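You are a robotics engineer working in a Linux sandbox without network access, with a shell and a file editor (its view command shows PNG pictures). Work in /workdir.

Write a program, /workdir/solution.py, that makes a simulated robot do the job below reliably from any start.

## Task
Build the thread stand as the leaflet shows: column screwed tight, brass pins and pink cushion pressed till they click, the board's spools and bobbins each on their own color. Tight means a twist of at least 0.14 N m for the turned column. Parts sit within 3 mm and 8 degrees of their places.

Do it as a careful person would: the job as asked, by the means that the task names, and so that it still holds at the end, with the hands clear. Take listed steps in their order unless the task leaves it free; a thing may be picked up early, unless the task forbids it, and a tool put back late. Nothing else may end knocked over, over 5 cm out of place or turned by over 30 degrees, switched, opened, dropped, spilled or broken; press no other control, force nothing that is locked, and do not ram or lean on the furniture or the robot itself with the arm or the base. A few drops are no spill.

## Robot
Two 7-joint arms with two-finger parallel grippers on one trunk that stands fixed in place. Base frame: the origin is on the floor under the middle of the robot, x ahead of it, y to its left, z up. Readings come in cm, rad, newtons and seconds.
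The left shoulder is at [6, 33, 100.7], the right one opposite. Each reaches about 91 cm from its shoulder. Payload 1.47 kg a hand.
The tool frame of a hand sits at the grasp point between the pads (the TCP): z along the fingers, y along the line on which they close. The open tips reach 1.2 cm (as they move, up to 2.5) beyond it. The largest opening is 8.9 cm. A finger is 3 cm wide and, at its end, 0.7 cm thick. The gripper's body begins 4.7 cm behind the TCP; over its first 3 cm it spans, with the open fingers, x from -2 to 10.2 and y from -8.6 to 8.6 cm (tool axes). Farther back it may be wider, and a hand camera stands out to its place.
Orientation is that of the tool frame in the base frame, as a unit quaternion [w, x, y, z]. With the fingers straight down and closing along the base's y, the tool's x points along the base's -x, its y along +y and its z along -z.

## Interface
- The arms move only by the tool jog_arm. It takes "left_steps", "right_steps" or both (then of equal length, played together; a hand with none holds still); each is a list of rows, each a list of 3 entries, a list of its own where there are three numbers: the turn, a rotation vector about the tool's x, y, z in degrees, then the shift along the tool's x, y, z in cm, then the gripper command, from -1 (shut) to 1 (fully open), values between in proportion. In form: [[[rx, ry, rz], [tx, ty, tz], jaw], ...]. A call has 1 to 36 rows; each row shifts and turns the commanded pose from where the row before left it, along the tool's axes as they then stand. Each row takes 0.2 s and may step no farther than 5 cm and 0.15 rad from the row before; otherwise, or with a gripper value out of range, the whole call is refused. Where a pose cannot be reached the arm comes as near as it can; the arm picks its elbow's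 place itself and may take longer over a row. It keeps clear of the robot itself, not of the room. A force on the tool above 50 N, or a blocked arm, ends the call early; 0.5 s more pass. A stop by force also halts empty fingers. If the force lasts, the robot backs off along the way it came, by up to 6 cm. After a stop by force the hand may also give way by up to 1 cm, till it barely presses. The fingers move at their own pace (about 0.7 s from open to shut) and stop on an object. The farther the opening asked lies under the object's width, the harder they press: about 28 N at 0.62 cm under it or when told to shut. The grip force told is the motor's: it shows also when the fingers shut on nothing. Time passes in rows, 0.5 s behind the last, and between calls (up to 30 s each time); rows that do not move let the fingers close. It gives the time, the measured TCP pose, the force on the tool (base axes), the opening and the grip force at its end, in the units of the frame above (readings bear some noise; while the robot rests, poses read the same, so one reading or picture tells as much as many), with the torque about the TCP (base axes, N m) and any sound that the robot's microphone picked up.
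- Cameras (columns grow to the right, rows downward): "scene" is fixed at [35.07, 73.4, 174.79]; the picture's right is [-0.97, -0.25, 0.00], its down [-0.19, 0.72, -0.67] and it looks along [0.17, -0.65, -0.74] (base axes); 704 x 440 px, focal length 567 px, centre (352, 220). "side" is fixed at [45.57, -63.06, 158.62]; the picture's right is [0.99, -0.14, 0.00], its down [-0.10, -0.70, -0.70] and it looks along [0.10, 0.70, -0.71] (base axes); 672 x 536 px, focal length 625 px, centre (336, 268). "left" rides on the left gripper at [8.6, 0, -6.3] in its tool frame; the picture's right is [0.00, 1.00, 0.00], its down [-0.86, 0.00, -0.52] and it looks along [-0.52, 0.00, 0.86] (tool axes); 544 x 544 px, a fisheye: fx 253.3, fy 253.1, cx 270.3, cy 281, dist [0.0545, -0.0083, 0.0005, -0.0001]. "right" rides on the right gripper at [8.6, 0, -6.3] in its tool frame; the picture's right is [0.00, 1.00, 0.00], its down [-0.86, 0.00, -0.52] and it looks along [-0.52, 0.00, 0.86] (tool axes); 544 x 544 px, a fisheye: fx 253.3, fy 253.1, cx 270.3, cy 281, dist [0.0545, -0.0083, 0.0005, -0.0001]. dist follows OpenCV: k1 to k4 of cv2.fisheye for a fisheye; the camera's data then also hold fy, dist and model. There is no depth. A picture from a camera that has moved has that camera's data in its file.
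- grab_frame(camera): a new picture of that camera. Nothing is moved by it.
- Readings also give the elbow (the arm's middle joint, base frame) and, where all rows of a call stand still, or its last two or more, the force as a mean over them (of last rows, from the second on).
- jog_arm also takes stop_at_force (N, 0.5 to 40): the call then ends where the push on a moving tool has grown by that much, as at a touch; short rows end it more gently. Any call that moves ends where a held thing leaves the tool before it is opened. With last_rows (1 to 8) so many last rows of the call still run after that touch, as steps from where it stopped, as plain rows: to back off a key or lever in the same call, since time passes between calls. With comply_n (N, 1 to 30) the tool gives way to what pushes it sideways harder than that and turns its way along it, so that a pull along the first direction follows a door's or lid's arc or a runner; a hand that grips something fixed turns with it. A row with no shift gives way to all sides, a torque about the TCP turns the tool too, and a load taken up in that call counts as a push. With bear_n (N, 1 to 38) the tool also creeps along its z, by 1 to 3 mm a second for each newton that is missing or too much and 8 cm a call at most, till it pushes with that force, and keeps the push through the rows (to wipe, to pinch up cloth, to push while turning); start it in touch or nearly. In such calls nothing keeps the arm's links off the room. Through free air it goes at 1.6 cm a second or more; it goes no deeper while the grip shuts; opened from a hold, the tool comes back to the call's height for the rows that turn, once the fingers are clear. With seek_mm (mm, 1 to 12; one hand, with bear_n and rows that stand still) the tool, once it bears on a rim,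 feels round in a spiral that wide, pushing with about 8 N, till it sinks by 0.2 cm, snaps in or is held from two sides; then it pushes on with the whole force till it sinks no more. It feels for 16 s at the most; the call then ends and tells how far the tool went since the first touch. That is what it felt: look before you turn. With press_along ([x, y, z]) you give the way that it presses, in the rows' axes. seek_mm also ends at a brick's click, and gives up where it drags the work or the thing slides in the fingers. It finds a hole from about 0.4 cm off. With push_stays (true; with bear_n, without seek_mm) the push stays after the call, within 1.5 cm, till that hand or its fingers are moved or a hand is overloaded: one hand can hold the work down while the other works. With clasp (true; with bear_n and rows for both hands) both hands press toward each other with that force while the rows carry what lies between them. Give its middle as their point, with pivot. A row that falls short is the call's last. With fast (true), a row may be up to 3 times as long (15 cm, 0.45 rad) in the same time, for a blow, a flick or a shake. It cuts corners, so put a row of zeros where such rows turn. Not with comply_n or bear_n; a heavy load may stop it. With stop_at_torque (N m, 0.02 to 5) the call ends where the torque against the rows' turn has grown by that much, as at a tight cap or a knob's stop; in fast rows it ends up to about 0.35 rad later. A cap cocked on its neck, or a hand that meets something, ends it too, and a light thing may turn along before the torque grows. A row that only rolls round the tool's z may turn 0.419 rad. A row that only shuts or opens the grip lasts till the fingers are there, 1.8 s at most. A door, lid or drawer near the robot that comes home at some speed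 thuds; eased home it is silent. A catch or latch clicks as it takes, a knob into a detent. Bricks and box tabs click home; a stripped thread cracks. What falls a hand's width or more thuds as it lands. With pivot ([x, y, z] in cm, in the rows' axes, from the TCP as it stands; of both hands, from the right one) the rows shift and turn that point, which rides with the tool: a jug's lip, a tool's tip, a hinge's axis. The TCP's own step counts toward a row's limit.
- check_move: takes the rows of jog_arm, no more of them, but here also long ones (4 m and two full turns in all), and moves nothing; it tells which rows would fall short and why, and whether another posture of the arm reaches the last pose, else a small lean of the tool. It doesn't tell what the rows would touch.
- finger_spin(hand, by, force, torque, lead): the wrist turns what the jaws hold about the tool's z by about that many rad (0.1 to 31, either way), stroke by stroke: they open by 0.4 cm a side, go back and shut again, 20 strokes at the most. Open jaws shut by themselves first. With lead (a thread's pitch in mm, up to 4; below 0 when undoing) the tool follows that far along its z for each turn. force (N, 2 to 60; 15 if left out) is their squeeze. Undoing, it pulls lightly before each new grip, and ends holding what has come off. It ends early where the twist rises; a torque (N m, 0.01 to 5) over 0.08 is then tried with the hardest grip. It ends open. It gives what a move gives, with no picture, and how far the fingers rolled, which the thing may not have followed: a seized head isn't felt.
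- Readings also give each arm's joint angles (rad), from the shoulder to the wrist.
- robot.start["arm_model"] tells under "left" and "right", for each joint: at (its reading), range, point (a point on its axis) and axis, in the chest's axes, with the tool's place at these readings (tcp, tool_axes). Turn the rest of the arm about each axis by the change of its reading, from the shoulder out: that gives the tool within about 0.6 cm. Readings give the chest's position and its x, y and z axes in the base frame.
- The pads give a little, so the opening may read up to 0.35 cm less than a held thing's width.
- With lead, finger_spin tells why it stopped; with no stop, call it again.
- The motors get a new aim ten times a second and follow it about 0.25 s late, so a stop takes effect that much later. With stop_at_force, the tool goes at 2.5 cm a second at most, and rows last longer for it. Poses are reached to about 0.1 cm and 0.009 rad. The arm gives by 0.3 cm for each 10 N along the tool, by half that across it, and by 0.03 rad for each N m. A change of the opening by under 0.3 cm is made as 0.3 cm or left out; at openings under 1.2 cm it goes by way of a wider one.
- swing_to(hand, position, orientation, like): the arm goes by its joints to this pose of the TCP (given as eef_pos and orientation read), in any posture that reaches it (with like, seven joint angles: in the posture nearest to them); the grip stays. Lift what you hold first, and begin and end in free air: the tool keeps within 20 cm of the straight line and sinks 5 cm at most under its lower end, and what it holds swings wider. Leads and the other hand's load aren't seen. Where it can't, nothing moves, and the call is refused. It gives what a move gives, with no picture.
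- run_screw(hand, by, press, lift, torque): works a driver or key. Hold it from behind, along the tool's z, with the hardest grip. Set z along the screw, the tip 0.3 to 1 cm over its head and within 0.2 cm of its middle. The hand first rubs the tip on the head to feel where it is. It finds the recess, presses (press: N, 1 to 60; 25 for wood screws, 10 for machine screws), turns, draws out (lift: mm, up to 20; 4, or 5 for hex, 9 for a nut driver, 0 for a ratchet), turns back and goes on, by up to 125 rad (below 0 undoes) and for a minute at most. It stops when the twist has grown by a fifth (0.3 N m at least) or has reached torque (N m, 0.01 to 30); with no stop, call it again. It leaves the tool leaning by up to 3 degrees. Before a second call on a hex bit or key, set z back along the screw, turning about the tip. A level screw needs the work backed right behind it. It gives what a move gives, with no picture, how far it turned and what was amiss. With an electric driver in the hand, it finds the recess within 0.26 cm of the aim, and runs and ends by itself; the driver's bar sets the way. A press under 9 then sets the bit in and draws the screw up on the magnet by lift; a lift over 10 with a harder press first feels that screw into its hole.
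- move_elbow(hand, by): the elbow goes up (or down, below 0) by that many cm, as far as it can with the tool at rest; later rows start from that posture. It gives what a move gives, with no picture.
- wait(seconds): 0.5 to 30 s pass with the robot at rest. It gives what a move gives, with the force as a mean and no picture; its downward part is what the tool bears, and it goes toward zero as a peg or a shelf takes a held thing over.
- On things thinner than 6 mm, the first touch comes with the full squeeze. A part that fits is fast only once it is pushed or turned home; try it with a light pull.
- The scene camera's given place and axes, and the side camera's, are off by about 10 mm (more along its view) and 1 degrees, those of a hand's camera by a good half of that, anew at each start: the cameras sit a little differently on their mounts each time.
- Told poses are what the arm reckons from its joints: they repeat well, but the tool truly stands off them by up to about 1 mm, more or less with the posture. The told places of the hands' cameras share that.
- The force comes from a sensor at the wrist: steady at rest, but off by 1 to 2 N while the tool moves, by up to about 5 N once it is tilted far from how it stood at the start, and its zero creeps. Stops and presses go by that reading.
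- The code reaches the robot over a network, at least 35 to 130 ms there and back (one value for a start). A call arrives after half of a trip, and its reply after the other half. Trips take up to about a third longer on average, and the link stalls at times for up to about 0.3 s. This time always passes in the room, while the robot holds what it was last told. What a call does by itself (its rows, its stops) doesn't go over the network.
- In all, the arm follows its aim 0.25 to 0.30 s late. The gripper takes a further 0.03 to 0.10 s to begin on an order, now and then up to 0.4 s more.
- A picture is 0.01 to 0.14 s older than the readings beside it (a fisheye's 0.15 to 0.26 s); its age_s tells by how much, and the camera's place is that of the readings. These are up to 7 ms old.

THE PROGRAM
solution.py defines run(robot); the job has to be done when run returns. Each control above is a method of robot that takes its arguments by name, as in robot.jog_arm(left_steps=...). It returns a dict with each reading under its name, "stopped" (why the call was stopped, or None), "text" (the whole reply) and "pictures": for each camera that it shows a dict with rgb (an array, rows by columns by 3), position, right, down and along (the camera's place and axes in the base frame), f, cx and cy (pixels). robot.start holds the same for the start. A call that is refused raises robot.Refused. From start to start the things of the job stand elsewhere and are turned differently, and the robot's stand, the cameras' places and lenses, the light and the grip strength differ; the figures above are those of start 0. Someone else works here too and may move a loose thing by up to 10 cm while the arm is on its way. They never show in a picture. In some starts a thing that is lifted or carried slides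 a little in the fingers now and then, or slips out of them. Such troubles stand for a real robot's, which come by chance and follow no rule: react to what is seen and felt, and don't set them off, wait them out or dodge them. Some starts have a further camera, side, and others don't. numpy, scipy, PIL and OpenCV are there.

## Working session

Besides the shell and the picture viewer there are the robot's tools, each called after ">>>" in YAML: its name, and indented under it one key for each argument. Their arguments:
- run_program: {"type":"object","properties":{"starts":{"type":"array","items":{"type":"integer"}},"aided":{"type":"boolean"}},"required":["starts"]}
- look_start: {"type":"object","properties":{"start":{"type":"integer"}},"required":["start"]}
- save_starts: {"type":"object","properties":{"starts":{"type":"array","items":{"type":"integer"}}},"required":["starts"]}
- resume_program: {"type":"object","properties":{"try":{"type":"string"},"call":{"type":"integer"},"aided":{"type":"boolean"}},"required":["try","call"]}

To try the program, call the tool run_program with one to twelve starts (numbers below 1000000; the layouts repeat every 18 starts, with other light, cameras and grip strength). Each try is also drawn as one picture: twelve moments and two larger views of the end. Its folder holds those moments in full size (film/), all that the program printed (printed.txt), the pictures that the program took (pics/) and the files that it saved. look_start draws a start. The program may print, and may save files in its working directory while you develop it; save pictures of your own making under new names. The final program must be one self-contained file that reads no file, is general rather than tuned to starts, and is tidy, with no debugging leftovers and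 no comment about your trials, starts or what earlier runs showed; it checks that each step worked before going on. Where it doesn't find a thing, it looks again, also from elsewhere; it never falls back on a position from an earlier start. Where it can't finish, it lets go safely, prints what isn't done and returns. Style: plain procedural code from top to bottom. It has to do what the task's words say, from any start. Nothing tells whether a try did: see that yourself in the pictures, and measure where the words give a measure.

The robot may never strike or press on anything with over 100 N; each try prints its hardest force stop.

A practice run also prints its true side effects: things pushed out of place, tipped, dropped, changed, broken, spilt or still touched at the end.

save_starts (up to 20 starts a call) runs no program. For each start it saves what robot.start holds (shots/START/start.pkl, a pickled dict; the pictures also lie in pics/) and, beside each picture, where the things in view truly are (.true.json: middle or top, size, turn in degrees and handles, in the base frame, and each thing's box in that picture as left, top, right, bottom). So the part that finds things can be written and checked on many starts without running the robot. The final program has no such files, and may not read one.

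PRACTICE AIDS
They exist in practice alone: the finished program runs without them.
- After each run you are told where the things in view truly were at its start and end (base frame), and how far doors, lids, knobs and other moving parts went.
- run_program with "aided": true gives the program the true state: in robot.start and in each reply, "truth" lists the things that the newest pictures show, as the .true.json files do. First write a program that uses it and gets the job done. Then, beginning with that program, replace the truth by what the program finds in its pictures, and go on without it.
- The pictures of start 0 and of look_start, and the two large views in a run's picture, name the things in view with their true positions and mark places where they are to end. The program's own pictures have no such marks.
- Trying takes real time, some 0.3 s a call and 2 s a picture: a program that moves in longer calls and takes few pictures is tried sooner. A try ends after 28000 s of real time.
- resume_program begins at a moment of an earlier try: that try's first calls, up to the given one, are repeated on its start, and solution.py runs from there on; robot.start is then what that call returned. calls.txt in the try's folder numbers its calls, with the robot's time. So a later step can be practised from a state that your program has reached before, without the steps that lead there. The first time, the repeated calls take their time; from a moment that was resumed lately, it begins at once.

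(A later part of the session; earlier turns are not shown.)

```bash
cd /workdir && cat src/c_look.py src/c_parts.py
```

```text
# ---------------------------------------------------------------- pictures

def camera_of(job, view, mount=None):
    """Place and axes of a view's camera, corrected by how it truly sits on its hand."""
    mount = job["mount"][view["hand"]] if mount is None else mount
    return view["position"] - job["offset"][view["hand"]] + view["axes"] @ mount[:3], view["axes"] @ turn(mount[3:])


def bent(view, angle):
    k1, k2, k3, k4 = view["dist"]
    square = angle * angle
    return angle * (1 + square * (k1 + square * (k2 + square * (k3 + square * k4))))


def project(view, camera, points):
    local = (points - camera[0]) @ camera[1]
    radius = np.hypot(local[..., 0], local[..., 1]) + 1e-9
    scale = bent(view, np.minimum(np.arctan2(radius, local[..., 2]), 1.5)) / radius
    return local[..., :2] * scale[..., None] * view["focal"] + view["centre"]


def rays(view, camera, pixels):
    flat = (pixels - view["centre"]) / view["focal"]
    angles = np.linspace(0, 1.5, 300)
    angle = np.interp(np.linalg.norm(flat, axis=-1), bent(view, angles), angles)[..., None]
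    return np.concatenate([unit(flat) * np.sin(angle), np.cos(angle)], axis=-1) @ camera[1].T


def pixel_values(image, pixels):
    """Values at the nearest pixels; the picture's border stands for all that lies outside."""
    columns = np.clip(pixels[..., 0] + 0.5, 0, image.shape[1] - 1).astype(np.intp)
    rows = np.clip(pixels[..., 1] + 0.5, 0, image.shape[0] - 1).astype(np.intp)
    return image[rows, columns]


def clear_pixels(view, camera, tool, width):
    """Where a picture shows the room and not the gripper or the lens's rim."""
    height, breadth = view["shape"]
    clear = np.zeros((height, breadth), np.uint8)
    cv2.circle(clear, tuple(int(v) for v in view["centre"]), int(1.1 * view["focal"][0]), 1, -1)
    clear[[0, 1, -2, -1]] = clear[:, [0, 1, -2, -1]] = 0
    pad, tip = width / 2, tip_reach(width)
    for side in (-1, 1):
        fingers = [(x, side * (pad + y), tip - z) for x in (-1.5, 1.5)
                   for y, z in ((0, 0), (0.8, 0), (1.5, 1.2), (0, 3), (1.6, 3), (0, 5), (4, 5))]
        corners = project(view, camera, tool[0] + np.array(fingers) @ tool[1].T)
        cv2.fillConvexPoly(clear, cv2.convexHull(corners.round().astype(np.int32)), 0)
    clear[int(project(view, camera, tool[0] + tool[1] @ (2.4, 0, -4.2))[1]):] = 0
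    return cv2.erode(clear, np.ones((5, 5), np.uint8)) > 0


def grey_of(job, view, rgb):
    """The colour that the grey board has in this picture."""
    samples = rgb[::8, ::8][view["clear"][::8, ::8]]
    if "stand" in job:
        x, y = np.meshgrid(np.arange(-9.5, 9.6), np.arange(-32, 32.1))
        points = np.stack([x, y, 0 * x + BOARD[2][1]], axis=-1)[(np.abs(x) > 8.5) | (np.abs(y) > 9.5)]
        pixels = project(view, camera_of(job, view), on_stand(job, points))
        seen = pixel_values(view["clear"], pixels)
        if seen.sum() > 60:
            samples = pixel_values(rgb, pixels[seen])
    brightest = samples.max(axis=1)
    greyish = (samples.min(axis=1) > 0.7 * brightest) & (brightest > 50) & (brightest < 250)
    return np.median(samples[greyish], axis=0) if greyish.sum() > 20 else np.full(3, 140, np.float32)


def make_view(job, hand, picture, tool, width):
    """A picture with its camera, and with its colours balanced on the board."""
    left, _, right = np.linalg.svd(np.array([picture["right"], picture["down"], picture["along"]]).T)
    view = dict(hand=hand, position=np.array(picture["position"]), axes=left @ right, dist=picture["dist"],
                focal=np.array([picture["f"], picture["fy"]]), centre=np.array([picture["cx"], picture["cy"]]),
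                shape=picture["rgb"].shape[:2])
    view["clear"] = clear_pixels(view, camera_of(job, view), tool, width)
    rgb = cv2.GaussianBlur(picture["rgb"].astype(np.float32), (0, 0), 0.6)
    rgb = rgb * (np.float32(BOARD_GREY) / grey_of(job, view, rgb)).astype(np.float32)
    hue, saturation, value = cv2.split(cv2.cvtColor(rgb, cv2.COLOR_RGB2HSV))
    shares = dict(dark=(0.3 - value) / 0.15, white=(value - 0.6) / 0.1 * (saturation < 0.2))
    for name, ranges in PAINTS.items():
        shares[name] = np.maximum.reduce([
            np.minimum.reduce([0.5 + ((high - low) / 2 - np.abs((hue - (low + high) / 2 + 180) % 360 - 180)) / 5,
                               0.5 + (saturation - least) / 0.14, (value - 0.03) / 0.04])
            for low, high, least in ranges])
    broad = cv2.morphologyEx((shares["brass"] > 0.1).astype(np.uint8), cv2.MORPH_OPEN, np.ones((15, 15), np.uint8))
    shares["brass"][cv2.dilate(broad, np.ones((9, 9), np.uint8)) > 0] = 0
    view["paint"] = {name: (255 * np.clip(share, 0, 1) * view["clear"]).astype(np.uint8) for name, share in shares.items()}
    red, green, blue = cv2.split(np.log(rgb + 0.08))
    view["tones"] = np.dstack([(red + green + blue) / 4, red - green, (red + green) / 2 - blue])
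    return view


def look(job, hand):
    picture = job["robot"].grab_frame(camera=hand)["pictures"][hand]
    return make_view(job, hand, picture, pose_of(job, hand), width_of(job, hand))


def nearest_edges(view, pixels, normals, reach):
    """Along each normal, the place and the strength of the best colour step within reach."""
    steps = np.arange(-reach - 1.5, reach + 1.6, 0.5)
    line = (pixels[:, None] + steps[:, None] * normals[:, None]).astype(np.float32)
    tones = cv2.remap(view["tones"], line[..., 0], line[..., 1], cv2.INTER_LINEAR)
    rise = np.linalg.norm(tones[:, 4:] - tones[:, :-4], axis=2)
    before, middle, after, steps = rise[:, :-2], rise[:, 1:-1], rise[:, 2:], steps[3:-3]
    peaks = np.sqrt(middle) * (middle >= before) * (middle > after) * (1 - 0.5 * (steps / reach) ** 2)
    best = np.arange(len(pixels)), peaks.argmax(axis=1)
    bend = np.minimum(before[best] - 2 * middle[best] + after[best], -1e-6)
    offsets = steps[best[1]] + 0.25 * np.clip((before[best] - after[best]) / bend, -1, 1)
    strength = middle[best] * (peaks[best] > 0) * pixel_values(view["clear"], pixels)
    return pixels + offsets[:, None] * normals, strength


def normals_of(view, camera, points, tangents):
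    """Pixels of points on an outline, with the outline's normals in the picture."""
    pixels = project(view, camera, points)
    along = unit(project(view, camera, points + 0.01 * tangents) - pixels)
    return pixels, np.c_[along[:, 1], -along[:, 0]]


# ---------------------------------------------------------------- finding the base and the cameras' mounts

def spots_of(view, colour, count):
    """Middles and areas of the largest spots of a colour."""
    mask = cv2.morphologyEx((view["paint"][colour] > 127).astype(np.uint8), cv2.MORPH_OPEN, np.ones((2, 2), np.uint8))
    _, _, stats, middles = cv2.connectedComponentsWithStats(mask)
    order = 1 + np.argsort(-stats[1:, cv2.CC_STAT_AREA])[:count]
    return [(middles[i] - 0.5, stats[i, cv2.CC_STAT_AREA]) for i in order if stats[i, cv2.CC_STAT_AREA] >= 12]


def stand_at(values):
    return dict(origin=np.array(values[:3]), axes=turn(values[3] * UP))


def find_base(job, view):
    """The base's frame from three of its dots, as (x, y, z, turn), or None."""
    camera, colours = camera_of(job, view), ("yellow", "green", "blue")
    model = np.array([complex(*HOLES[colour]) for colour in colours])
    best, least = None, 0.6
    for spots in itertools.product(*[spots_of(view, colour, 8) for colour in colours]):
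        lines = rays(view, camera, np.array([middle for middle, _ in spots]))
        seen = (lines[:, 0] + 1j * lines[:, 1]) / np.maximum(-lines[:, 2], 0.05)
        (scale, middle), *_ = np.linalg.lstsq(np.c_[model, np.ones(3)], seen, rcond=None)
        height = 1 / max(abs(scale), 1e-6)
        areas = np.array([area for _, area in spots]) / view["focal"].prod() * height ** 2 / np.abs(lines[:, 2]) ** 3
        misfit = np.abs(seen - scale * model - middle).max() * height + np.abs(np.sqrt(areas / np.pi) - DOT_RADIUS).mean()
        if misfit < least:
            best = np.r_[camera[0] + height * np.array([middle.real, middle.imag, -1]), np.angle(scale)]
            least = misfit
    return best


def fit_to_dots(job, hand, views, base, free):
    """Fits the camera's mount (6 values) and the base's frame (4 values) to the dots, as far as they are free.

    Returns both and the misfit in pixels.
    """
    middles = np.array([(*HOLES[colour], 0) for colour in COLOURS])
    rims = (middles[:, None] + DOT_RADIUS * ring(40)).reshape(-1, 3)
    tangents = np.tile(np.cross(UP, ring(40)), (4, 1))
    values = np.r_[job["mount"][hand], base]

    def in_room(points):
        return values[6:9] + points @ turn(values[9] * UP).T

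    def misfits(chosen):
        values[free] = chosen
        found = [np.sum((project(view, camera_of(job, view, values[:6]), in_room(points)) - pixels) * normals, axis=1)
                 for view, points, pixels, normals in marks]
        return np.concatenate(found + [values[:3] * 0.5, values[3:6] * 30])

    marks = []
    for view, (colour, middle) in itertools.product(views, zip(COLOURS, middles)):
        outline = project(view, camera_of(job, view), in_room(middle + DOT_RADIUS * ring(12)))
        area = cv2.contourArea(outline.astype(np.float32))
        for pixel, size in spots_of(view, colour, 4):
            if np.linalg.norm(pixel - outline.mean(axis=0)) < 0.7 * np.sqrt(area) and 0.7 < size / area < 1.3:
                marks.append((view, np.array([middle, middle]), np.array([pixel, pixel]), np.eye(2)))
    if len(marks) < len(free):
        return values[:6], values[6:], np.inf
    values[free] = least_squares(misfits, values[free], loss="soft_l1").x
    for reach in (5, 3, 2):
        marks = []
        for view in views:
            pixels, normals = normals_of(view, camera_of(job, view, values[:6]), in_room(rims), tangents @ turn(values[9] * UP).T)
            edges, strength = nearest_edges(view, pixels, normals, reach)
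            marks.append((view, *(a[strength > 0.08] for a in (rims, edges, normals))))
        values[free] = least_squares(misfits, values[free], loss="cauchy", f_scale=0.6).x
    return values[:6], values[6:], np.median(np.abs(misfits(values[free])))


# ---------------------------------------------------------------- finding the parts

@functools.cache
def shape_of(kind):
    """A kind's profile with the outward normals of its stretches, and a map of what is solid."""
    corners = np.array([row[:2] for row in PROFILES[kind]], float)
    steps = np.diff(corners, axis=0)
    solid = np.zeros((600, 200), np.uint8)
    cv2.fillPoly(solid, [np.round((corners + (0, 0.2)) * 50).astype(np.int32)], 1)
    return dict(corners=corners, normals=unit(steps[:, ::-1] * (1, -1)), lengths=np.linalg.norm(steps, axis=1),
                paints=[row[2] for row in PROFILES[kind][:-1]], solid=cv2.erode(solid, np.ones((5, 5), np.uint8)) > 0)


def outline_of(kind, eye):
    """Points and tangents of the edges that show from an eye, all in the part's own frame."""
    shape = shape_of(kind)
    corners, normals, paints = shape["corners"], shape["normals"], shape["paints"]
    points, tangents = [], []
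    for i in range(1, len(normals)):
        outward = ring(int(np.clip(corners[i, 0] * 18, 10, 40)))
        circle = corners[i, 0] * outward + corners[i, 1] * UP
        before, after = (np.sum((n[0] * outward + n[1] * UP) * (eye - circle), axis=1) > 0 for n in normals[i - 1:i + 1])
        marked = paints[i - 1] != paints[i] or normals[i - 1] @ normals[i] < 0.4
        keep = (before | after) if marked else (before != after)
        points.append(circle[keep])
        tangents.append(np.cross(UP, outward)[keep])
    for (r0, z0), (r1, z1), (out, up), length in zip(corners, corners[1:], normals, shape["lengths"]):
        cosine = (r0 - up * (eye[2] - z0) / out) / max(np.hypot(*eye[:2]), 1e-6) if abs(out) > 0.05 else 2
        for side in (-1, 1) if abs(cosine) < 1 and length > 0.4 else ():
            angle = np.arctan2(eye[1], eye[0]) + side * np.arccos(cosine)
            ends = np.array([(r * np.cos(angle), r * np.sin(angle), z) for r, z in ((r0, z0), (r1, z1))])
            count = int(length / 0.3)
            points.append(ends[0] + (ends[1] - ends[0]) * (np.arange(count)[:, None] + 0.5) / count)
            tangents.append(np.tile(unit(ends[1] - ends[0]), (count, 1)))
    points, tangents = np.concatenate(points), np.concatenate(tangents)
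    sight = points[:, None] + unit(eye - points)[:, None] * np.geomspace(0.12, 10, 28)[:, None]
    cells = np.stack([np.hypot(sight[..., 0], sight[..., 1]), sight[..., 2] + 0.2], axis=-1) * 50
    seen = ~pixel_values(shape["solid"], cells).any(axis=1)
    return points[seen], tangents[seen]


@functools.cache
def surface_of(kind):
    """Patches of a kind's painted surface: points (from its middle), normals with areas, paints."""
    shape = shape_of(kind)
    grain = np.sqrt(radius_of(kind) * length_of(kind)) / 3.2
    points, normals, paints = [], [], []
    for a, b, normal, length, paint in zip(shape["corners"], shape["corners"][1:], shape["normals"],
                                           shape["lengths"], shape["paints"]):
        rows = int(np.ceil(length / grain))
        for row in range(rows if paint and length > 0.2 else 0):
            radius, height = a + (b - a) * (row + 0.5) / rows
            outward = ring(max(4, int(2 * np.pi * radius / grain))) @ turn(len(points) * UP)
            area = 2 * np.pi * radius * length / rows / len(outward) * (3 if paint in ("dark", "white") else 1)
            points.append(radius * outward + (height - length_of(kind) / 2) * UP)
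            normals.append((normal[0] * outward + normal[1] * UP) * area)
            paints += [paint] * len(outward)
    return np.concatenate(points).astype(np.float32), np.concatenate(normals).astype(np.float32), np.array(paints)


def paint_of(part):
    return part.get("colour") or dict(pin="brass", cushion="pink").get(part["kind"], "wood")


def blot(job, view, points):
    """The pixels that a convex body through these points covers."""
    mask = np.zeros(view["shape"], np.uint8)
    pixels = project(view, camera_of(job, view), points)
    cv2.fillConvexPoly(mask, cv2.convexHull(np.clip(pixels, -999, 999).round().astype(np.int32)), 1)
    return cv2.dilate(mask, np.ones((3, 3), np.uint8)) > 0


def evidence_for(job, view, part):
    """For each paint of a part, how far each pixel speaks for the part (1) or against it (-1)."""
    evidence = {}
    eye = camera_of(job, view)[0]
    others = [(other, blot(job, view, part_balls(other)[:, :3])) for other in other_parts(job, part)
              if np.linalg.norm(middle_of(other) - eye) < 60]
    for name in set(surface_of(part["kind"])[2]):
        paint = paint_of(part) if name == "own" else name
        share = view["paint"][paint].astype(np.float32) / 255
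        known = np.zeros(view["shape"], bool)
        dot = HOLES.get("yellow" if paint == "brass" else paint)
        if dot:
            known |= blot(job, view, on_base(job, (*dot, 0) + (DOT_RADIUS + 0.15) * ring(24)))
        if paint == "wood":
            known |= blot(job, view, on_stand(job, np.clip(9.5 * ring(48), -6.6, 6.6)[:, None] - np.outer((0, 2), UP)).reshape(-1, 3))
        for other, covered in others:
            if paint_of(other) == paint or {paint_of(other), paint} in ({"wood", "pink"}, {"yellow", "brass"}):
                known |= covered
        against = (1 - share) * (0.3 if paint in ("dark", "white", "brass") else 1)
        if part["kind"] == "bobbin":
            against *= 1 - 0.8 * (view["paint"]["white"] > 127)
        evidence[name] = (share * ~known - against) * view["clear"]
    return evidence


def cover_of(job, views, evidence, kind, middles, axes):
    """For poses of a part: how much of its paint the views confirm, and how much they should show."""
    points, normals, paints = surface_of(kind)
    frames = frame_along(axes).astype(np.float32).transpose(0, 2, 1)
    points, normals = middles[:, None].astype(np.float32) + points @ frames, normals @ frames
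    confirmed, due = np.zeros(len(middles)), np.zeros(len(middles))
    for view, maps in zip(views, evidence):
        camera = [a.astype(np.float32) for a in camera_of(job, view)]
        sight = camera[0] - points
        size = np.maximum(np.einsum("nmi,nmi->nm", normals, sight), 0) / np.einsum("nmi,nmi->nm", sight, sight) ** 1.25
        pixels = project(view, camera, points)
        due += (size * pixel_values(view["clear"], pixels)).sum(axis=1)
        for name, image in maps.items():
            confirmed += (size[:, paints == name] * pixel_values(image, pixels[:, paints == name])).sum(axis=1)
    return confirmed, due


def likely_places(job, views, evidence, part, count):
    """The places on and about the board at which the views agree most on the part's paint."""
    name = "own" if "colour" in part else paint_of(part)
    x, y, z = np.meshgrid(np.arange(-15, 24, 0.4), np.arange(-50, 50, 0.4), np.arange(-2.6, 2.4, 0.6), indexing="ij")
    grid = on_stand(job, np.stack([x, y, z], axis=-1)).astype(np.float32)
    votes, voters = np.zeros(x.shape, np.float32), np.zeros(x.shape, np.float32)
    for view, maps in zip(views, evidence):
        camera = [a.astype(np.float32) for a in camera_of(job, view)]
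        pixels = project(view, camera, grid)
        weight = pixel_values(view["clear"], pixels) / np.sum((grid - camera[0]) ** 2, axis=-1) ** 2 * 25 ** 4
        votes += weight * np.maximum(pixel_values(maps[name], pixels), 0)
        voters += weight
    blur = (0.4, 0.4, 2.0) if part["kind"] == "pin" else min(radius_of(part["kind"]), 1.5) * np.array([1.4, 1.4, 0.9])
    votes = ndimage.gaussian_filter((votes / (voters + 0.3)) ** 2, blur)
    votes[(x > 11.5) & (np.abs(y) < 21) | (np.hypot(x - WOOL_CONE["foot"][0], y - WOOL_CONE["foot"][1]) < 6)] = 0
    if part["kind"] == "pin":
        votes[box_distance(np.stack([x, y, 0 * z - 1], axis=-1), RACK) < 0] *= 6
    places = []
    for _ in range(count):
        best = np.unravel_index(votes.argmax(), votes.shape)
        if votes[best] > 0.02:
            places.append(grid[best].astype(float))
        votes[np.hypot(x - x[best], y - y[best]) < 3.5] = 0
    return places


def views_of(job, views, point, count=6):
    """The views that show a point best."""
    eyes = [camera_of(job, view) for view in views]
    seen = [(np.linalg.norm(eye[0] - point), i) for i, (view, eye) in enumerate(zip(views, eyes))
            if pixel_values(view["clear"], project(view, eye, point + 0.8 * ring(4))).any()]
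    return [i for distance, i in sorted(seen)[:count] if distance < 2 * min(seen)[0] + 4]


def at_rest(job, kind, middles, axes):
    """These middles of a part, raised or lowered till it lies on the fixtures."""
    rims = part_balls(dict(kind=kind, axis=UP, foot=-length_of(kind) / 2 * UP))[:, :3]
    points = in_stand(job, middles[:, None] + rims @ frame_along(axes).transpose(0, 2, 1))
    floor = np.full(points.shape[:-1], TABLE[2][1])
    for box in FIXTURES:
        over = np.all([(points[..., i] > box[i][0] + 0.1) & (points[..., i] < box[i][1] - 0.1) for i in (0, 1)], axis=0)
        if kind == "pin" and box is RACK:
            over &= np.abs(axes[:, 2:]) < 0.95
        floor[over] = np.maximum(floor[over], box[2][1])
    return middles + (floor - points[..., 2]).max(axis=1)[:, None] * UP


def poses_by_paint(job, views, evidence, part, place):
    """Distinct poses near a place that explain the paint in the views, the best first."""
    rng, kind = np.random.default_rng(0), part["kind"]
    axes = np.concatenate([[UP] * 3, ring(16), unit(ring(6) + 2 * UP), unit(ring(6) + 0.7 * UP), [-UP]])
    middles = np.tile(place, (len(axes), 1))
    for step, tilt, tries in ((0.6, 0, 30), (0.35, 0.15, 16), (0.2, 0.12, 20), (0.12, 0.08, 24), (0.06, 0.04, 24)):
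        moves = rng.normal(size=(3, len(axes), tries, 3)) * (np.arange(tries) > 0)[:, None]
        middles = middles[:, None] + step * (moves[0] + moves[1] * axes[:, None] * length_of(kind) / 3)
        axes = unit(axes[:, None] + moves[2] * tilt * (np.arange(tries) % 2)[:, None]).reshape(-1, 3)
        middles = at_rest(job, kind, middles.reshape(-1, 3), axes)
        scores = cover_of(job, views, evidence, kind, middles, axes)[0].reshape(-1, tries)
        order = np.argsort(-scores.max(axis=1))[:max(8, len(scores) * 2 // 3)]
        middles, axes = (a.reshape(-1, tries, 3)[order, scores[order].argmax(axis=1)] for a in (middles, axes))
    poses, least = [], max(0.5 * scores.max(), 0)
    for middle, axis, score in zip(middles, axes, scores[order].max(axis=1)):
        for way in (1,) if KINDS[kind]["two_way"] else (1, -1):
            likeness = [pose["axis"] @ axis * way for pose in poses]
            if max(np.abs(likeness) if KINDS[kind]["two_way"] else likeness, default=0) < 0.96 and score > least:
                poses.append(placed(part, middle - way * axis * length_of(kind) / 2, way * axis))
    return poses[:4]


def in_sight(job, eye, points):
    """Which points no fixture hides from an eye."""
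    eye, points = in_stand(job, eye), in_stand(job, points) + 0.1 * UP
    boxes = np.array(FIXTURES)
    crossings = (boxes - eye[:, None]) / (points - eye + 1e-9)[:, None, :, None]
    enter, leave = crossings.min(axis=3).max(axis=2), crossings.max(axis=3).min(axis=2)
    return ~((enter < leave) & (enter > 0) & (enter < 1)).any(axis=1)


def edge_marks(job, view, part, reach):
    """The part's outline in its own frame, with the nearest edges of a view, their normals and weights.

    Near a camera the normals are shortened, so that a misfit of 1 stays about a millimetre.
    """
    camera, frame = camera_of(job, view), frame_along(part["axis"])
    points, tangents = outline_of(part["kind"], (camera[0] - part["foot"]) @ frame)
    pixels, normals = normals_of(view, camera, part["foot"] + points @ frame.T, tangents @ frame.T)
    clear = pixel_values(view["clear"], pixels) & in_sight(job, camera[0], part["foot"] + points @ frame.T)
    if not clear.any():
        return view, points[:0], pixels[:0], normals[:0], np.zeros(0)
    scale = max(1, 0.085 * view["focal"][0] / np.linalg.norm(camera[0] - middle_of(part)))
    edges, strength = nearest_edges(view, pixels[clear], normals[clear], reach * scale)
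    return view, points[clear], edges, normals[clear] / scale, np.clip(strength / 0.3 - 0.2, 0, 1)


def fit_to_edges(job, views, part, reaches, slack=(1.0, 0.5), axes=np.eye(3)):
    """Moves a part onto the edges in the views; "match" tells which share of its outline is there.

    slack is how far its place (cm) and its axis (rad) are in doubt beforehand, along the given axes.
    """
    half = length_of(part["kind"]) / 2 * UP
    first = part

    def moved(values):
        frame = turn(values[3:] @ frame_along(part["axis"]).T[:2]) @ frame_along(part["axis"])
        return middle_of(part) + values[:3], frame

    def misfits(values):
        middle, frame = moved(values)
        seen = [np.sum((project(view, camera_of(job, view), middle + (points - half) @ frame.T) - edges) * normals, axis=1)
                for view, points, edges, normals, _ in marks]
        return np.concatenate(seen + [2 * (middle - middle_of(first)) @ axes / slack[0],
                                      2 * (frame[:, 2] - first["axis"]) @ axes / slack[1]])

    for reach in reaches:
        marks = [edge_marks(job, view, part, reach) for view in views]
        strength = np.concatenate([mark[4] for mark in marks])
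        values = np.zeros(5)
        offsets = misfits(values)
        slopes = np.array([misfits(nudge) - offsets for nudge in np.eye(5) * 1e-3]).T / 1e-3
        for _ in range(5):
            left = (offsets + slopes @ values)[:-6]
            weights = np.sqrt(np.r_[strength / (1 + (left / (0.3 * reach)) ** 2), np.ones(6)])
            values = np.linalg.lstsq(slopes * weights[:, None], -offsets * weights, rcond=None)[0]
        middle, frame = moved(values)
        part = placed(part, middle - frame @ half, frame[:, 2])
    return dict(part, match=np.sum(strength * np.exp(-(left / 0.8) ** 2)) / max(len(left), 20))


def fit_resting(job, views, part, reaches):
    """Fits a part to the edges; it is taken to stand or lie level unless a tilt fits clearly better."""
    kind = part["kind"]
    free = fit_to_edges(job, views, part, reaches)
    standing = abs(free["axis"][2]) > 0.7
    level = UP * np.sign(free["axis"][2]) if standing else unit(free["axis"] * (1, 1, 0))
    if kind == "column" and not standing:
        level = unit(level - 0.025 * UP)
    middle = at_rest(job, kind, middle_of(free)[None], level[None])[0]
    if angle_between(level, free["axis"]) > min(15 / radius_of(kind), 20) or abs(middle[2] - middle_of(free)[2]) > 0.7:
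        return free
    pose = placed(free, middle - level * length_of(kind) / 2, level)
    pose = fit_to_edges(job, views, pose, (3, 2, 1.5), ((1, 1, 0.01), 0.001 if standing else (0.5, 0.5, 0.001)))
    return pose if pose["match"] > free["match"] - 0.1 else free


def rated(job, views, part, evidence=None):
    """A fitted pose with its "cover", the share of its paint that is confirmed, and its "quality" in all."""
    evidence = evidence or [evidence_for(job, view, part) for view in views]
    confirmed, due = cover_of(job, views, evidence, part["kind"], middle_of(part)[None], part["axis"][None])
    cover = confirmed[0] / max(due[0], 1e-6)
    return dict(part, cover=cover, quality=cover + 4 * part["match"])


def best_along(job, views, evidence, part):
    """The best place of a thin part along its own axis, which its edges alone hardly tell."""
    poses = [placed(part, part["foot"] + step * part["axis"], part["axis"]) for step in np.arange(-1.6, 1.7, 0.2)]
    poses = [rated(job, views, fit_to_edges(job, views, pose, (1.5,), (0.05, 0.01)), evidence) for pose in poses]
    return max(poses, key=lambda pose: pose["quality"] + pose["cover"])


def is_borne(job, part):
    """Whether a pose rests on the fixtures or on another part, as a loose thing must."""
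    middle = middle_of(part)
    lift = at_rest(job, part["kind"], middle[None], part["axis"][None])[0, 2] - middle[2]
    leans = scene_distance(job, part_balls(part)[:, :3], other_parts(job, part)).min() < 0.4
    return in_stand(job, middle)[0] > TABLE[0][0] - 0.5 and lift < 0.8 and (lift > -0.8 or leans)


def locate(job, views, part):
    """The part as the views show it, or None."""
    evidence = [evidence_for(job, view, part) for view in views]
    best = None
    for place in likely_places(job, views, evidence, part, 5):
        chosen = views_of(job, views, place)
        near, maps = [views[i] for i in chosen], [evidence[i] for i in chosen]
        for pose in poses_by_paint(job, near, maps, part, place) if len(near) > 1 else ():
            pose = rated(job, near, fit_resting(job, near, pose, (3, 3, 2, 1.5)), maps)
            if part["kind"] == "pin" and abs(pose["axis"][2]) < 0.99 and pose["quality"] > GONE:
                pose = rated(job, near, fit_resting(job, near, best_along(job, near, maps, pose), (1.5,)), maps)
            plausible = pose["match"] > 0.18 and pose["cover"] > 0 and is_borne(job, pose)
            if plausible and pose["quality"] > (best["quality"] if best else FOUND):
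                best = pose
    if best is not None and KINDS[part["kind"]]["two_way"] and best["axis"] @ (UP + 0.3 * part.get("axis", UP)) < 0:
        best = reversed_part(best)
    return best


def seen_again(job, views, part, slack=(0.25, 0.25, 0.04), least=STILL_THERE):
    """The part, corrected a little by these views, or None if it isn't where it should be."""
    pose = rated(job, views, fit_to_edges(job, views, part, (3, 2, 1.5), (slack, 0.03)))
    return pose if min(pose["quality"], 6 * pose["match"]) > least else None


def well_in_view(job, view, part):
    """Whether a view shows the place of a part from near and with nothing before it."""
    camera, points = camera_of(job, view), part_balls(part)[:, :3]
    line = middle_of(part) + (camera[0] - middle_of(part)) * np.linspace(0.02, 0.6, 30)[:, None]
    free = min((part_distance(line, other).min() for other in other_parts(job, part)), default=9)
    shown = pixel_values(view["clear"], project(view, camera, points)) & in_sight(job, camera[0], points)
    return np.linalg.norm(camera[0] - middle_of(part)) < 30 and free > 0.6 * radius_of(part["kind"]) and shown.mean() > 0.75
```

```bash
cd /workdir && cat src/d_plan.py src/e_survey.py
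```

```text
# ---------------------------------------------------------------- choosing grips

@functools.cache
def holds_for(kind, band, cramped=False):
    """The ways to hold a part by a band: its foot and axis in the tool frame, and how firm each is.

    A hold is set by the slant of the fingers against the axis, by the height of their lowest
    corner over the foot, and by how far their farthest corner goes past the axis. For a cramped
    place the holds are those with the finger tips alone.
    """
    low, high, width, least = band
    heights = 0.22 + np.arange(-30, 40) * np.clip((high - low) / 7, 0.16, 0.5)
    pasts = (0.22, 0.35, 0.5) if cramped else (0.2, 0.45, 0.75, 1.05, 1.3, 1.5, 1.9, 2.4)
    slant, height, past = (g.ravel() for g in np.meshgrid(np.radians(np.arange(-165, 181, 15)), heights, pasts))
    sin, cos, tip = np.sin(slant), np.cos(slant), tip_reach(width)
    axes = np.c_[sin, 0 * sin, -cos]
    across = np.c_[cos, 0 * sin, sin] * np.where(sin < -1e-6, -1, 1)[:, None]
    feet = tip * UP - (height + 1.5 * np.abs(sin))[:, None] * axes - (past - 1.5 * np.abs(cos))[:, None] * across
    line = feet[:, None] + np.linspace(low, high, 41)[:, None] * axes[:, None]
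    inside = np.minimum(tip - line[..., 2], 1.5 - np.abs(line[..., 0]))
    touching = (inside > 0.1) & (line[..., 2] > tip - 3.7)
    contact = touching.mean(axis=1) * (high - low)
    inside = (inside * touching).sum(axis=1) / np.maximum(touching.sum(axis=1), 1)
    aside = np.abs((line[..., 0] * touching).sum(axis=1)) / np.maximum(touching.sum(axis=1), 1)
    good = (contact >= 0.2) & (inside >= 0.12) if cramped else (contact >= least) & (inside >= min(0.38, width * 0.27))
    pad = np.array([(x, width / 2, tip - z) for x in np.linspace(-1.5, 1.5, 5) for z in np.linspace(0, 5, 8)])
    for wider in [cylinder for cylinder in KINDS[kind]["hull"] if cylinder[0] > width / 2 + 0.1]:
        for i in np.flatnonzero(good):
            offset = pad - feet[i]
            along = offset @ axes[i]
            beside = np.linalg.norm(offset - along[:, None] * axes[i], axis=1) > wider[0] + 0.05
            good[i] = (beside | (along < wider[1] - 0.15) | (along > wider[2] + 0.15)).all()
    firmness = np.minimum(contact / least, 1.5) + 0.9 * np.minimum(inside, 0.9) - 0.3 * aside
    return feet[good], axes[good], firmness[good] - 0.8 * (band != KINDS[kind]["bands"][0])


def poses_around(part, feet, axes, count=24):
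    """For each hold, the tool poses round the part's axis at which the held part stands as `part` does."""
    beside = np.cross(UP, part["axis"]) if abs(part["axis"][2]) < 0.99 else (0, 1, 0)
    around = frame_along(part["axis"], unit(beside)) @ turn(np.arange(count)[:, None] * 2 * np.pi / count * UP)
    frames = around[None] @ frame_along(axes).transpose(0, 2, 1)[:, None]
    return part["foot"] - np.einsum("hkij,hj->hki", frames, feet), frames


def rate_poses(job, part, positions, frames, width, opening, rise, wanted=True):
    """Scores, for each hand, of tool poses that take or leave the part; -inf where they collide.

    A lying pin can only be taken from straight above, with the tips on the board, and the hand
    then has to be level to stand it up.
    """
    shape = positions.shape[:-1]
    positions, frames = positions.reshape(-1, 3), frames.reshape(-1, 3, 3)
    thin = part["kind"] == "pin"
    wanted = np.broadcast_to(wanted, (2,) + shape).reshape(2, -1) & (frames[:, 2, 2] < (0.1 if thin else -0.31))
    scores = np.full(wanted.shape, -np.inf)
    for hand, row, chosen in zip(HANDS, scores, wanted):
        if chosen.any():
            row[chosen] = comfort(job, hand, positions[chosen], frames[chosen], rise)
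    alive = np.flatnonzero(np.isfinite(scores).any(axis=0))
    others = other_parts(job, part)
    room = np.full(len(positions), -np.inf)
    room[alive] = np.minimum(wrist_clearance(job, positions[alive], frames[alive]), 1.0)
    shut, wide = finger_balls(width), finger_balls(opening)
    tips = np.concatenate([shut[:12], wide[:12]])
    gap = -0.05 if thin and lies_flat(part) else 0.1
    checks = ((tips, [], gap, 2.0), (wide, others, gap, 1.0), (body_balls(opening), others + [part], 0.3, 1.0))
    for balls, parts, least, weight in checks:
        alive = alive[room[alive] > 0]
        room[alive] = np.minimum(room[alive], weight * (ball_clearance(job, positions[alive], frames[alive], balls, parts) - least))
    scores = np.where(room > 0, scores + 1.5 * np.sqrt(np.maximum(room, 0)), -np.inf)
    return scores.reshape((2,) + shape)


def grip_options(job, part, play, cramped=False):
    """All ways to take the part as it lies, with each hand's scores by hold and by turn.

    Grips like those that have failed on this part score less.
    """
    options = []
    either = KINDS[part["kind"]]["two_way"] and abs(part["axis"][2]) < 0.6 and not part.get("foot_known")
    for version, band in itertools.product([part, reversed_part(part)][:1 + either], KINDS[part["kind"]]["bands"]):
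        feet, axes, firmness = holds_for(part["kind"], band, cramped)
        positions, frames = poses_around(version, feet, axes, 72 if cramped else 24)
        scores = rate_poses(job, version, positions, frames, band[2], band[2] + play, 3.5)
        scores += firmness[:, None] + 0.6 * (play - 1.3)
        for failed in part["failed"]:
            scores -= 0.8 * (np.abs(np.einsum("hkij,ij->hkj", frames, failed)).min(axis=2) > 0.98)
        options.append(dict(part=version, feet=feet, axes=axes, positions=positions, frames=frames,
                            scores=scores, width=band[2], opening=band[2] + play))
    return options


def plans_to(job, options, goal, rise):
    """For each option, the best plan that takes the part with one grip to the goal."""
    plans = []
    for option in options:
        usable = np.isfinite(option["scores"]).any(axis=2)
        holds = np.flatnonzero(usable.any(axis=0))
        if not len(holds):
            continue
        positions, frames = poses_around(goal, option["feet"][holds], option["axes"][holds])
        ends = rate_poses(job, goal, positions, frames, option["width"], option["width"] + RELEASE_PLAY, rise,
                          usable[:, holds, None])
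        totals = option["scores"][:, holds] + ends.max(axis=2, keepdims=True)
        side, index, around = np.unravel_index(totals.argmax(), totals.shape)
        if np.isfinite(totals.max()):
            plans.append(dict(score=totals.max(), hand=HANDS[side], part=option["part"], goal=goal, seat=None,
                              position=option["positions"][holds[index], around], frame=option["frames"][holds[index], around],
                              width=option["width"], opening=option["opening"]))
    return plans


def leaving_poses(job, hand, goal, rise):
    """Tool poses that put the hand's load at the goal, the best first."""
    load = job["load"][hand]
    positions, frames = poses_around(goal, load["foot"][None], load["axis"][None], 48)
    side = HANDS.index(hand)
    scores = rate_poses(job, goal, positions, frames, load["width"], load["width"] + RELEASE_PLAY, rise,
                        np.arange(2)[:, None, None] == side)[side, 0]
    roll = coordinates(job, hand, positions[0], frames[0])[:, 5] - present(job, hand)[5]
    scores = scores - 0.1 * np.abs(roll)
    return [(positions[0, i], frames[0, i]) for i in np.argsort(-scores) if np.isfinite(scores[i])]


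def resting_axes(kind):
    """The ways in which a part may be put on the board, the steadiest first."""
    lying = [np.array([-np.cos(angle), np.sin(angle), 0]) for angle in np.radians((0, 45, -45, 90, -90))]
    return dict(column=lying, pin=[-axis for axis in lying]).get(kind, [UP] + lying)


def resting_places(job, part, axes):
    """Poses on the free board where the part may wait for another grip, the handiest first."""
    kind, others, near = part["kind"], other_parts(job, part), middle_of(part)
    x, y = np.meshgrid(np.arange(-6, 7, 1.5), np.arange(-30, 30.1, 1.5))
    spots = on_stand(job, np.stack([x, y, 0 * x - 1], axis=-1).reshape(-1, 3))
    found = []
    for rank, axis in enumerate(axes):
        middles = at_rest(job, kind, spots, np.tile(axis, (len(spots), 1)))
        rims = part_balls(dict(kind=kind, axis=axis, foot=-length_of(kind) / 2 * axis))[:, :3]
        local = in_stand(job, middles[:, None] + rims)
        room = np.minimum.reduce([box_distance(local, box) for box in FIXTURES[2:]]
                                 + [part_distance(middles[:, None] + rims, other) for other in others]).min(axis=1)
        inland = (local[..., 0].min(axis=1) > BOARD[0][0] + 0.5) & (np.abs(local[..., 1]).max(axis=1) < BOARD[1][1] - 1)
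        cost = np.where(inland & (room > 1), 0.1 * np.linalg.norm(middles - near, axis=1) - np.minimum(room, 3.5), np.inf)
        for _ in range(2):
            best = cost.argmin()
            if np.isfinite(cost[best]):
                found.append((cost[best] + 0.3 * rank, placed(part, middles[best] - axis * length_of(kind) / 2, axis)))
            cost[np.linalg.norm(middles - middles[best], axis=1) < 8] = np.inf
    return [pose for _, pose in sorted(found, key=lambda entry: entry[0])]


def best_of(plans):
    return max(plans, key=lambda plan: plan["score"], default=None)


def best_score(plans):
    return max((plan["score"] for plan in plans), default=-np.inf)


def direct_plans(job, part, options, seat):
    """Plans that bring the part to its seat, or to where it can slide the rest of the way down its pin."""
    plans = []
    for gap in seat["gaps"]:
        found = plans_to(job, options, placed(part, seat["foot"] + gap * UP, UP), max(seat["entry"] + 1, 4) - gap)
        plans += [dict(plan, score=plan["score"] - 0.6 * gap, seat=seat) for plan in found]
        if best_score(plans) > GOOD_PLAN:
            break
    return plans


def plans_for(job, part, seat):
    """Plans for the part's next move: to its seat, or else to a place that allows a better grip."""
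    plans, choices = [], []
    for play in (1.3, 0.75):
        choices.append(grip_options(job, part, play))
        plans += direct_plans(job, part, choices[-1], seat)
        if best_score(plans) > GOOD_PLAN:
            return plans
    if max(option["scores"].max() for options in choices for option in options) < POOR_GRIP:
        choices.append(grip_options(job, part, 0.65, cramped=True))
    for rest in resting_places(job, part, resting_axes(part["kind"])):
        if best_score(plans) > FAIR_PLAN:
            break
        first = best_of(plans_to(job, sum(choices, []), rest, 2.0))
        if first is not None:
            second = max(best_score(direct_plans(job, rest, grip_options(job, dict(rest, failed=()), 1.3), seat)), 0)
            plans.append(dict(first, score=min(first["score"], second) + 0.05 * max(first["score"], second) - 0.7))
    return plans


# ---------------------------------------------------------------- looking round

def aimed_pose(job, hand, target, roll, lean, sideways, distance):
    """A tool pose whose camera looks at the target from this distance; the angles are in degrees."""
    heading = bearing(job, hand, target)
    tilt = np.radians(np.array([lean, sideways]) @ [[np.sin(heading), -np.cos(heading), 0], [np.cos(heading), np.sin(heading), 0]])
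    frame = turn(tilt) @ turn((heading + np.radians(roll)) * UP) @ FINGERS_DOWN
    return target - frame @ (CAMERA + distance * unit((-0.3, 0, 0.95))), frame


def base_poses(job, hand):
    angles = ((100, 22, 0, 18), (0, 45, 0, 22), (-100, 22, 0, 18), (-40, 25, 25 * side_of(hand), 21))
    return [aimed_pose(job, hand, job["base"][:3], *row) for row in angles]


def close_poses(job, hand, target):
    poses = []
    for roll, least in ((100, 22), (0, 30), (-100, 22)):
        choices = [aimed_pose(job, hand, target, roll, lean, 0, 15) for lean in range(least, 62, 8)]
        poses += [pose for pose in choices if reach_margin(job, hand, *pose) > 3][:1]
    return poses


def station_poses(job, hand, stations):
    """Tool poses for cameras at (x, y, z, lean) over the hand's side of the workplace."""
    poses = []
    for x, y, z, lean in stations:
        frame = turn([0, -np.radians(lean), 0]) @ FINGERS_DOWN
        poses.append((on_stand(job, (x, y * side_of(hand), z)) - frame @ CAMERA, frame))
    return poses


def board_poses(job, hand):
    return station_poses(job, hand, ((2, 9, 20, 19), (2, 21, 20, 19), (2, 33, 20, 19), (-11, 33, 19, 40), (-11, 17, 19, 40)))


def other_poses(job, hand):
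    return station_poses(job, hand, ((-8, 3, 19, 15), (-6, 13, 17, 10), (-6, 26, 17, 10), (-9, 44, 20, 30),
                                     (4, 44, 20, 30), (9, 28, 19, 35)))


def views_from(job, hand, poses):
    """Pictures from these poses; each is drawn back as far as the things below it demand."""
    views = []
    if not give_way_to(job, hand):
        return views
    for position, frame in poses:
        positions = position + np.arange(12)[:, None] * unit(UP - (0.5, 0, 0))
        room = hand_clearance(job, positions, np.tile(frame, (12, 1, 1)), 8.88)
        if travel(job, hand, positions[np.argmax(room > 2)], frame, 8.88):
            views.append(look(job, hand))
    return views


def overview(job, hand):
    """Looks down on the table from several places till the base shows; returns the view and the base."""
    for x, y in ((48, 8), (48, -2), (48, 20), (42, 8)):
        for view in views_from(job, hand, [(np.array([x, y * side_of(hand), 110.0]), turn([0, -0.6, 0]) @ FINGERS_DOWN)]):
            base = find_base(job, view)
            if base is not None:
                return view, base
    return None, None


def tip_height(job, hand):
    position, frame = pose_of(job, hand)
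    return (position + finger_balls(0)[:12, :3] @ frame.T)[:, 2].min()


def touch(job, hands, point, depth):
    """Lowers shut finger tips onto a point, to at most this depth under it.

    Returns the hand that now touches there and its force reading before the touch, or None.
    """
    leans = np.radians([(a, b, 0) for a in (-12, 0, 12) for b in (0, -12, -24)])
    frames = (turn(leans)[:, None] @ turn(np.arange(12)[:, None] * np.pi / 6 * UP) @ FINGERS_DOWN).reshape(-1, 3, 3)
    positions = point - frames[:, :, 2] * tip_reach(0)
    room = np.minimum(hand_clearance(job, positions + 1.5 * UP, frames, 0), 1.0)
    scores = np.array([comfort(job, hand, positions, frames, 2.5) + room + 10 * frames[:, 2, 2] ** 2 for hand in hands])
    scores[0] += 0.5
    for best in np.argsort(-scores, axis=None)[:4]:
        side, i = np.unravel_index(best, scores.shape)
        hand = hands[side]
        if np.isfinite(scores[side, i]) and room[i] > 0.3 and give_way_to(job, hand):
            set_opening(job, hand, 0)
            if travel(job, hand, positions[i] + 1.5 * UP, frames[i]):
                settle_at(job, hand, positions[i] + 1.5 * UP, frames[i])
                unloaded = steady_force(job, hand)
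                if shift(job, hand, -(1.5 + depth) * UP, step=0.1, stop_at_force=2.5):
                    return hand, unloaded
                shift(job, hand, (2.5 + depth) * UP)
                return None
    return None


def get_bearings(job, hand):
    """Finds the base and how the hand's camera sits; returns the views taken, or None.

    The first hand feels the base's height and sets the frame of the workplace; the second is
    brought into line with it.
    """
    first = "base" not in job
    view, base = overview(job, hand)
    if view is None:
        return None
    if first:
        job["base"], job["stand"] = base, stand_at(base)
    views = [view] + views_from(job, hand, base_poses(job, hand))
    base, free = job["base"].copy(), [0, 1, 2, 3, 4, 5, 6, 7, 9]
    if first:
        job["mount"][hand], base, misfit = fit_to_dots(job, hand, views, base, free + [8])
        if misfit > 1:
            return None
        job["base"], job["stand"] = base.copy(), stand_at(base)
        if touch(job, [hand], on_base(job, (-4.0, 0, 0)), 0.8):
            base[2] = tip_height(job, hand)
            shift(job, hand, 2.5 * UP)
    job["mount"][hand], base, misfit = fit_to_dots(job, hand, views, base, free)
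    if first:
        job["base"], job["stand"] = base, stand_at(base)
    else:
        job["offset"][hand] = base[:3] - job["base"][:3]
    return views[1:] if misfit < 1 else None


def forget(job, part):
    entry = job["parts"][part["id"]]
    if "foot" in entry:
        entry.update(was=entry.pop("foot"), seated=False)


def remember(job, part):
    job["parts"][part["id"]].update(foot=part["foot"], axis=part["axis"])


def missing(job):
    return [part for part in job["parts"] if "foot" not in part]


def forget_moved(job, views, skip=None):
    """Forgets the loose parts that these views show to be gone; tells whether there were any."""
    gone = []
    for part in other_parts(job, skip):
        near = [view for view in views if not part["seated"] and well_in_view(job, view, part)]
        if near and seen_again(job, near, part, least=GONE) is None:
            gone.append(part)
    for part in gone:
        forget(job, part)
    return bool(gone)


def note_seated(job, part):
    job["parts"][part["id"]].update(foot=part["seat"]["foot"] + part["seat"]["proud"] * UP, axis=UP, seated=True)


def found_on_seat(job, views, part):
    """Notes a part as seated if the views show it on the seat that it was taken to."""
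    pose = placed(part, part["seat"]["foot"] + part["seat"]["proud"] * UP, UP)
    fitted = rated(job, views, fit_to_edges(job, views, pose, (4, 3, 2, 1.5), ((0.1, 0.1, 0.4), 0.03)))
    found = fitted["match"] + min(fitted["cover"], 0) > 0.25 and np.linalg.norm(fitted["foot"] - pose["foot"]) < 0.5
    if found:
        note_seated(job, part)
    return found


def look_closer(job, views, part):
    """Locates a part anew, with more views from near."""
    hand = min(HANDS, key=lambda hand: np.linalg.norm(middle_of(part) - job["shoulder"][hand]))
    views += views_from(job, hand, close_poses(job, hand, middle_of(part)))
    forget(job, part)
    found = locate(job, views, part)
    if found is not None:
        remember(job, found)


def find_missing(job, views):
    """Locates the parts whose place isn't known; those that lean or show poorly get a closer look."""
    doubtful = []
    for part in missing(job) if views else ():
        near = [views[i] for i in views_of(job, views, part["seat"]["foot"], 4)] if "seat" in part else []
        found = None if near and found_on_seat(job, near, part) else locate(job, views, part)
        if found is not None:
            remember(job, found)
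            odd = found["axis"][2] < 0.999 and found["kind"] != "column"
            if found["quality"] < SURE + (0.8 if odd else -0.3 * (found["kind"] == "pin")):
                doubtful.append(found)
    for part in doubtful:
        look_closer(job, views, part)


def search(job):
    """Looks for the parts whose place isn't known, first on the side where they were last, in time from other places."""
    left = np.mean([in_stand(job, part["was"])[1] for part in missing(job) if "was" in part] or [0]) > 0
    near, far = HANDS if left else HANDS[::-1]
    rounds = [[(near, board_poses)], [(near, base_poses), (far, base_poses), (far, board_poses)]]
    if any(part["searches"] for part in missing(job)):
        rounds = [rounds[0] + [(near, other_poses)] + rounds[1] + [(far, other_poses)]]
    for part in missing(job):
        part["searches"] += 1
    views = []
    for stations in rounds:
        for hand, poses in stations:
            views += views_from(job, hand, poses(job, hand))
        forget_moved(job, views)
        find_missing(job, views)
        if not missing(job):
            break


def refit_base(job, hand):
    """Looks again at how the base lies in its jig."""
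    views = views_from(job, hand, base_poses(job, hand)[:3])
    _, base, misfit = fit_to_dots(job, hand, views, job["base"], [6, 7, 9])
    if misfit < 1:
        job["base"] = base
    return views
```

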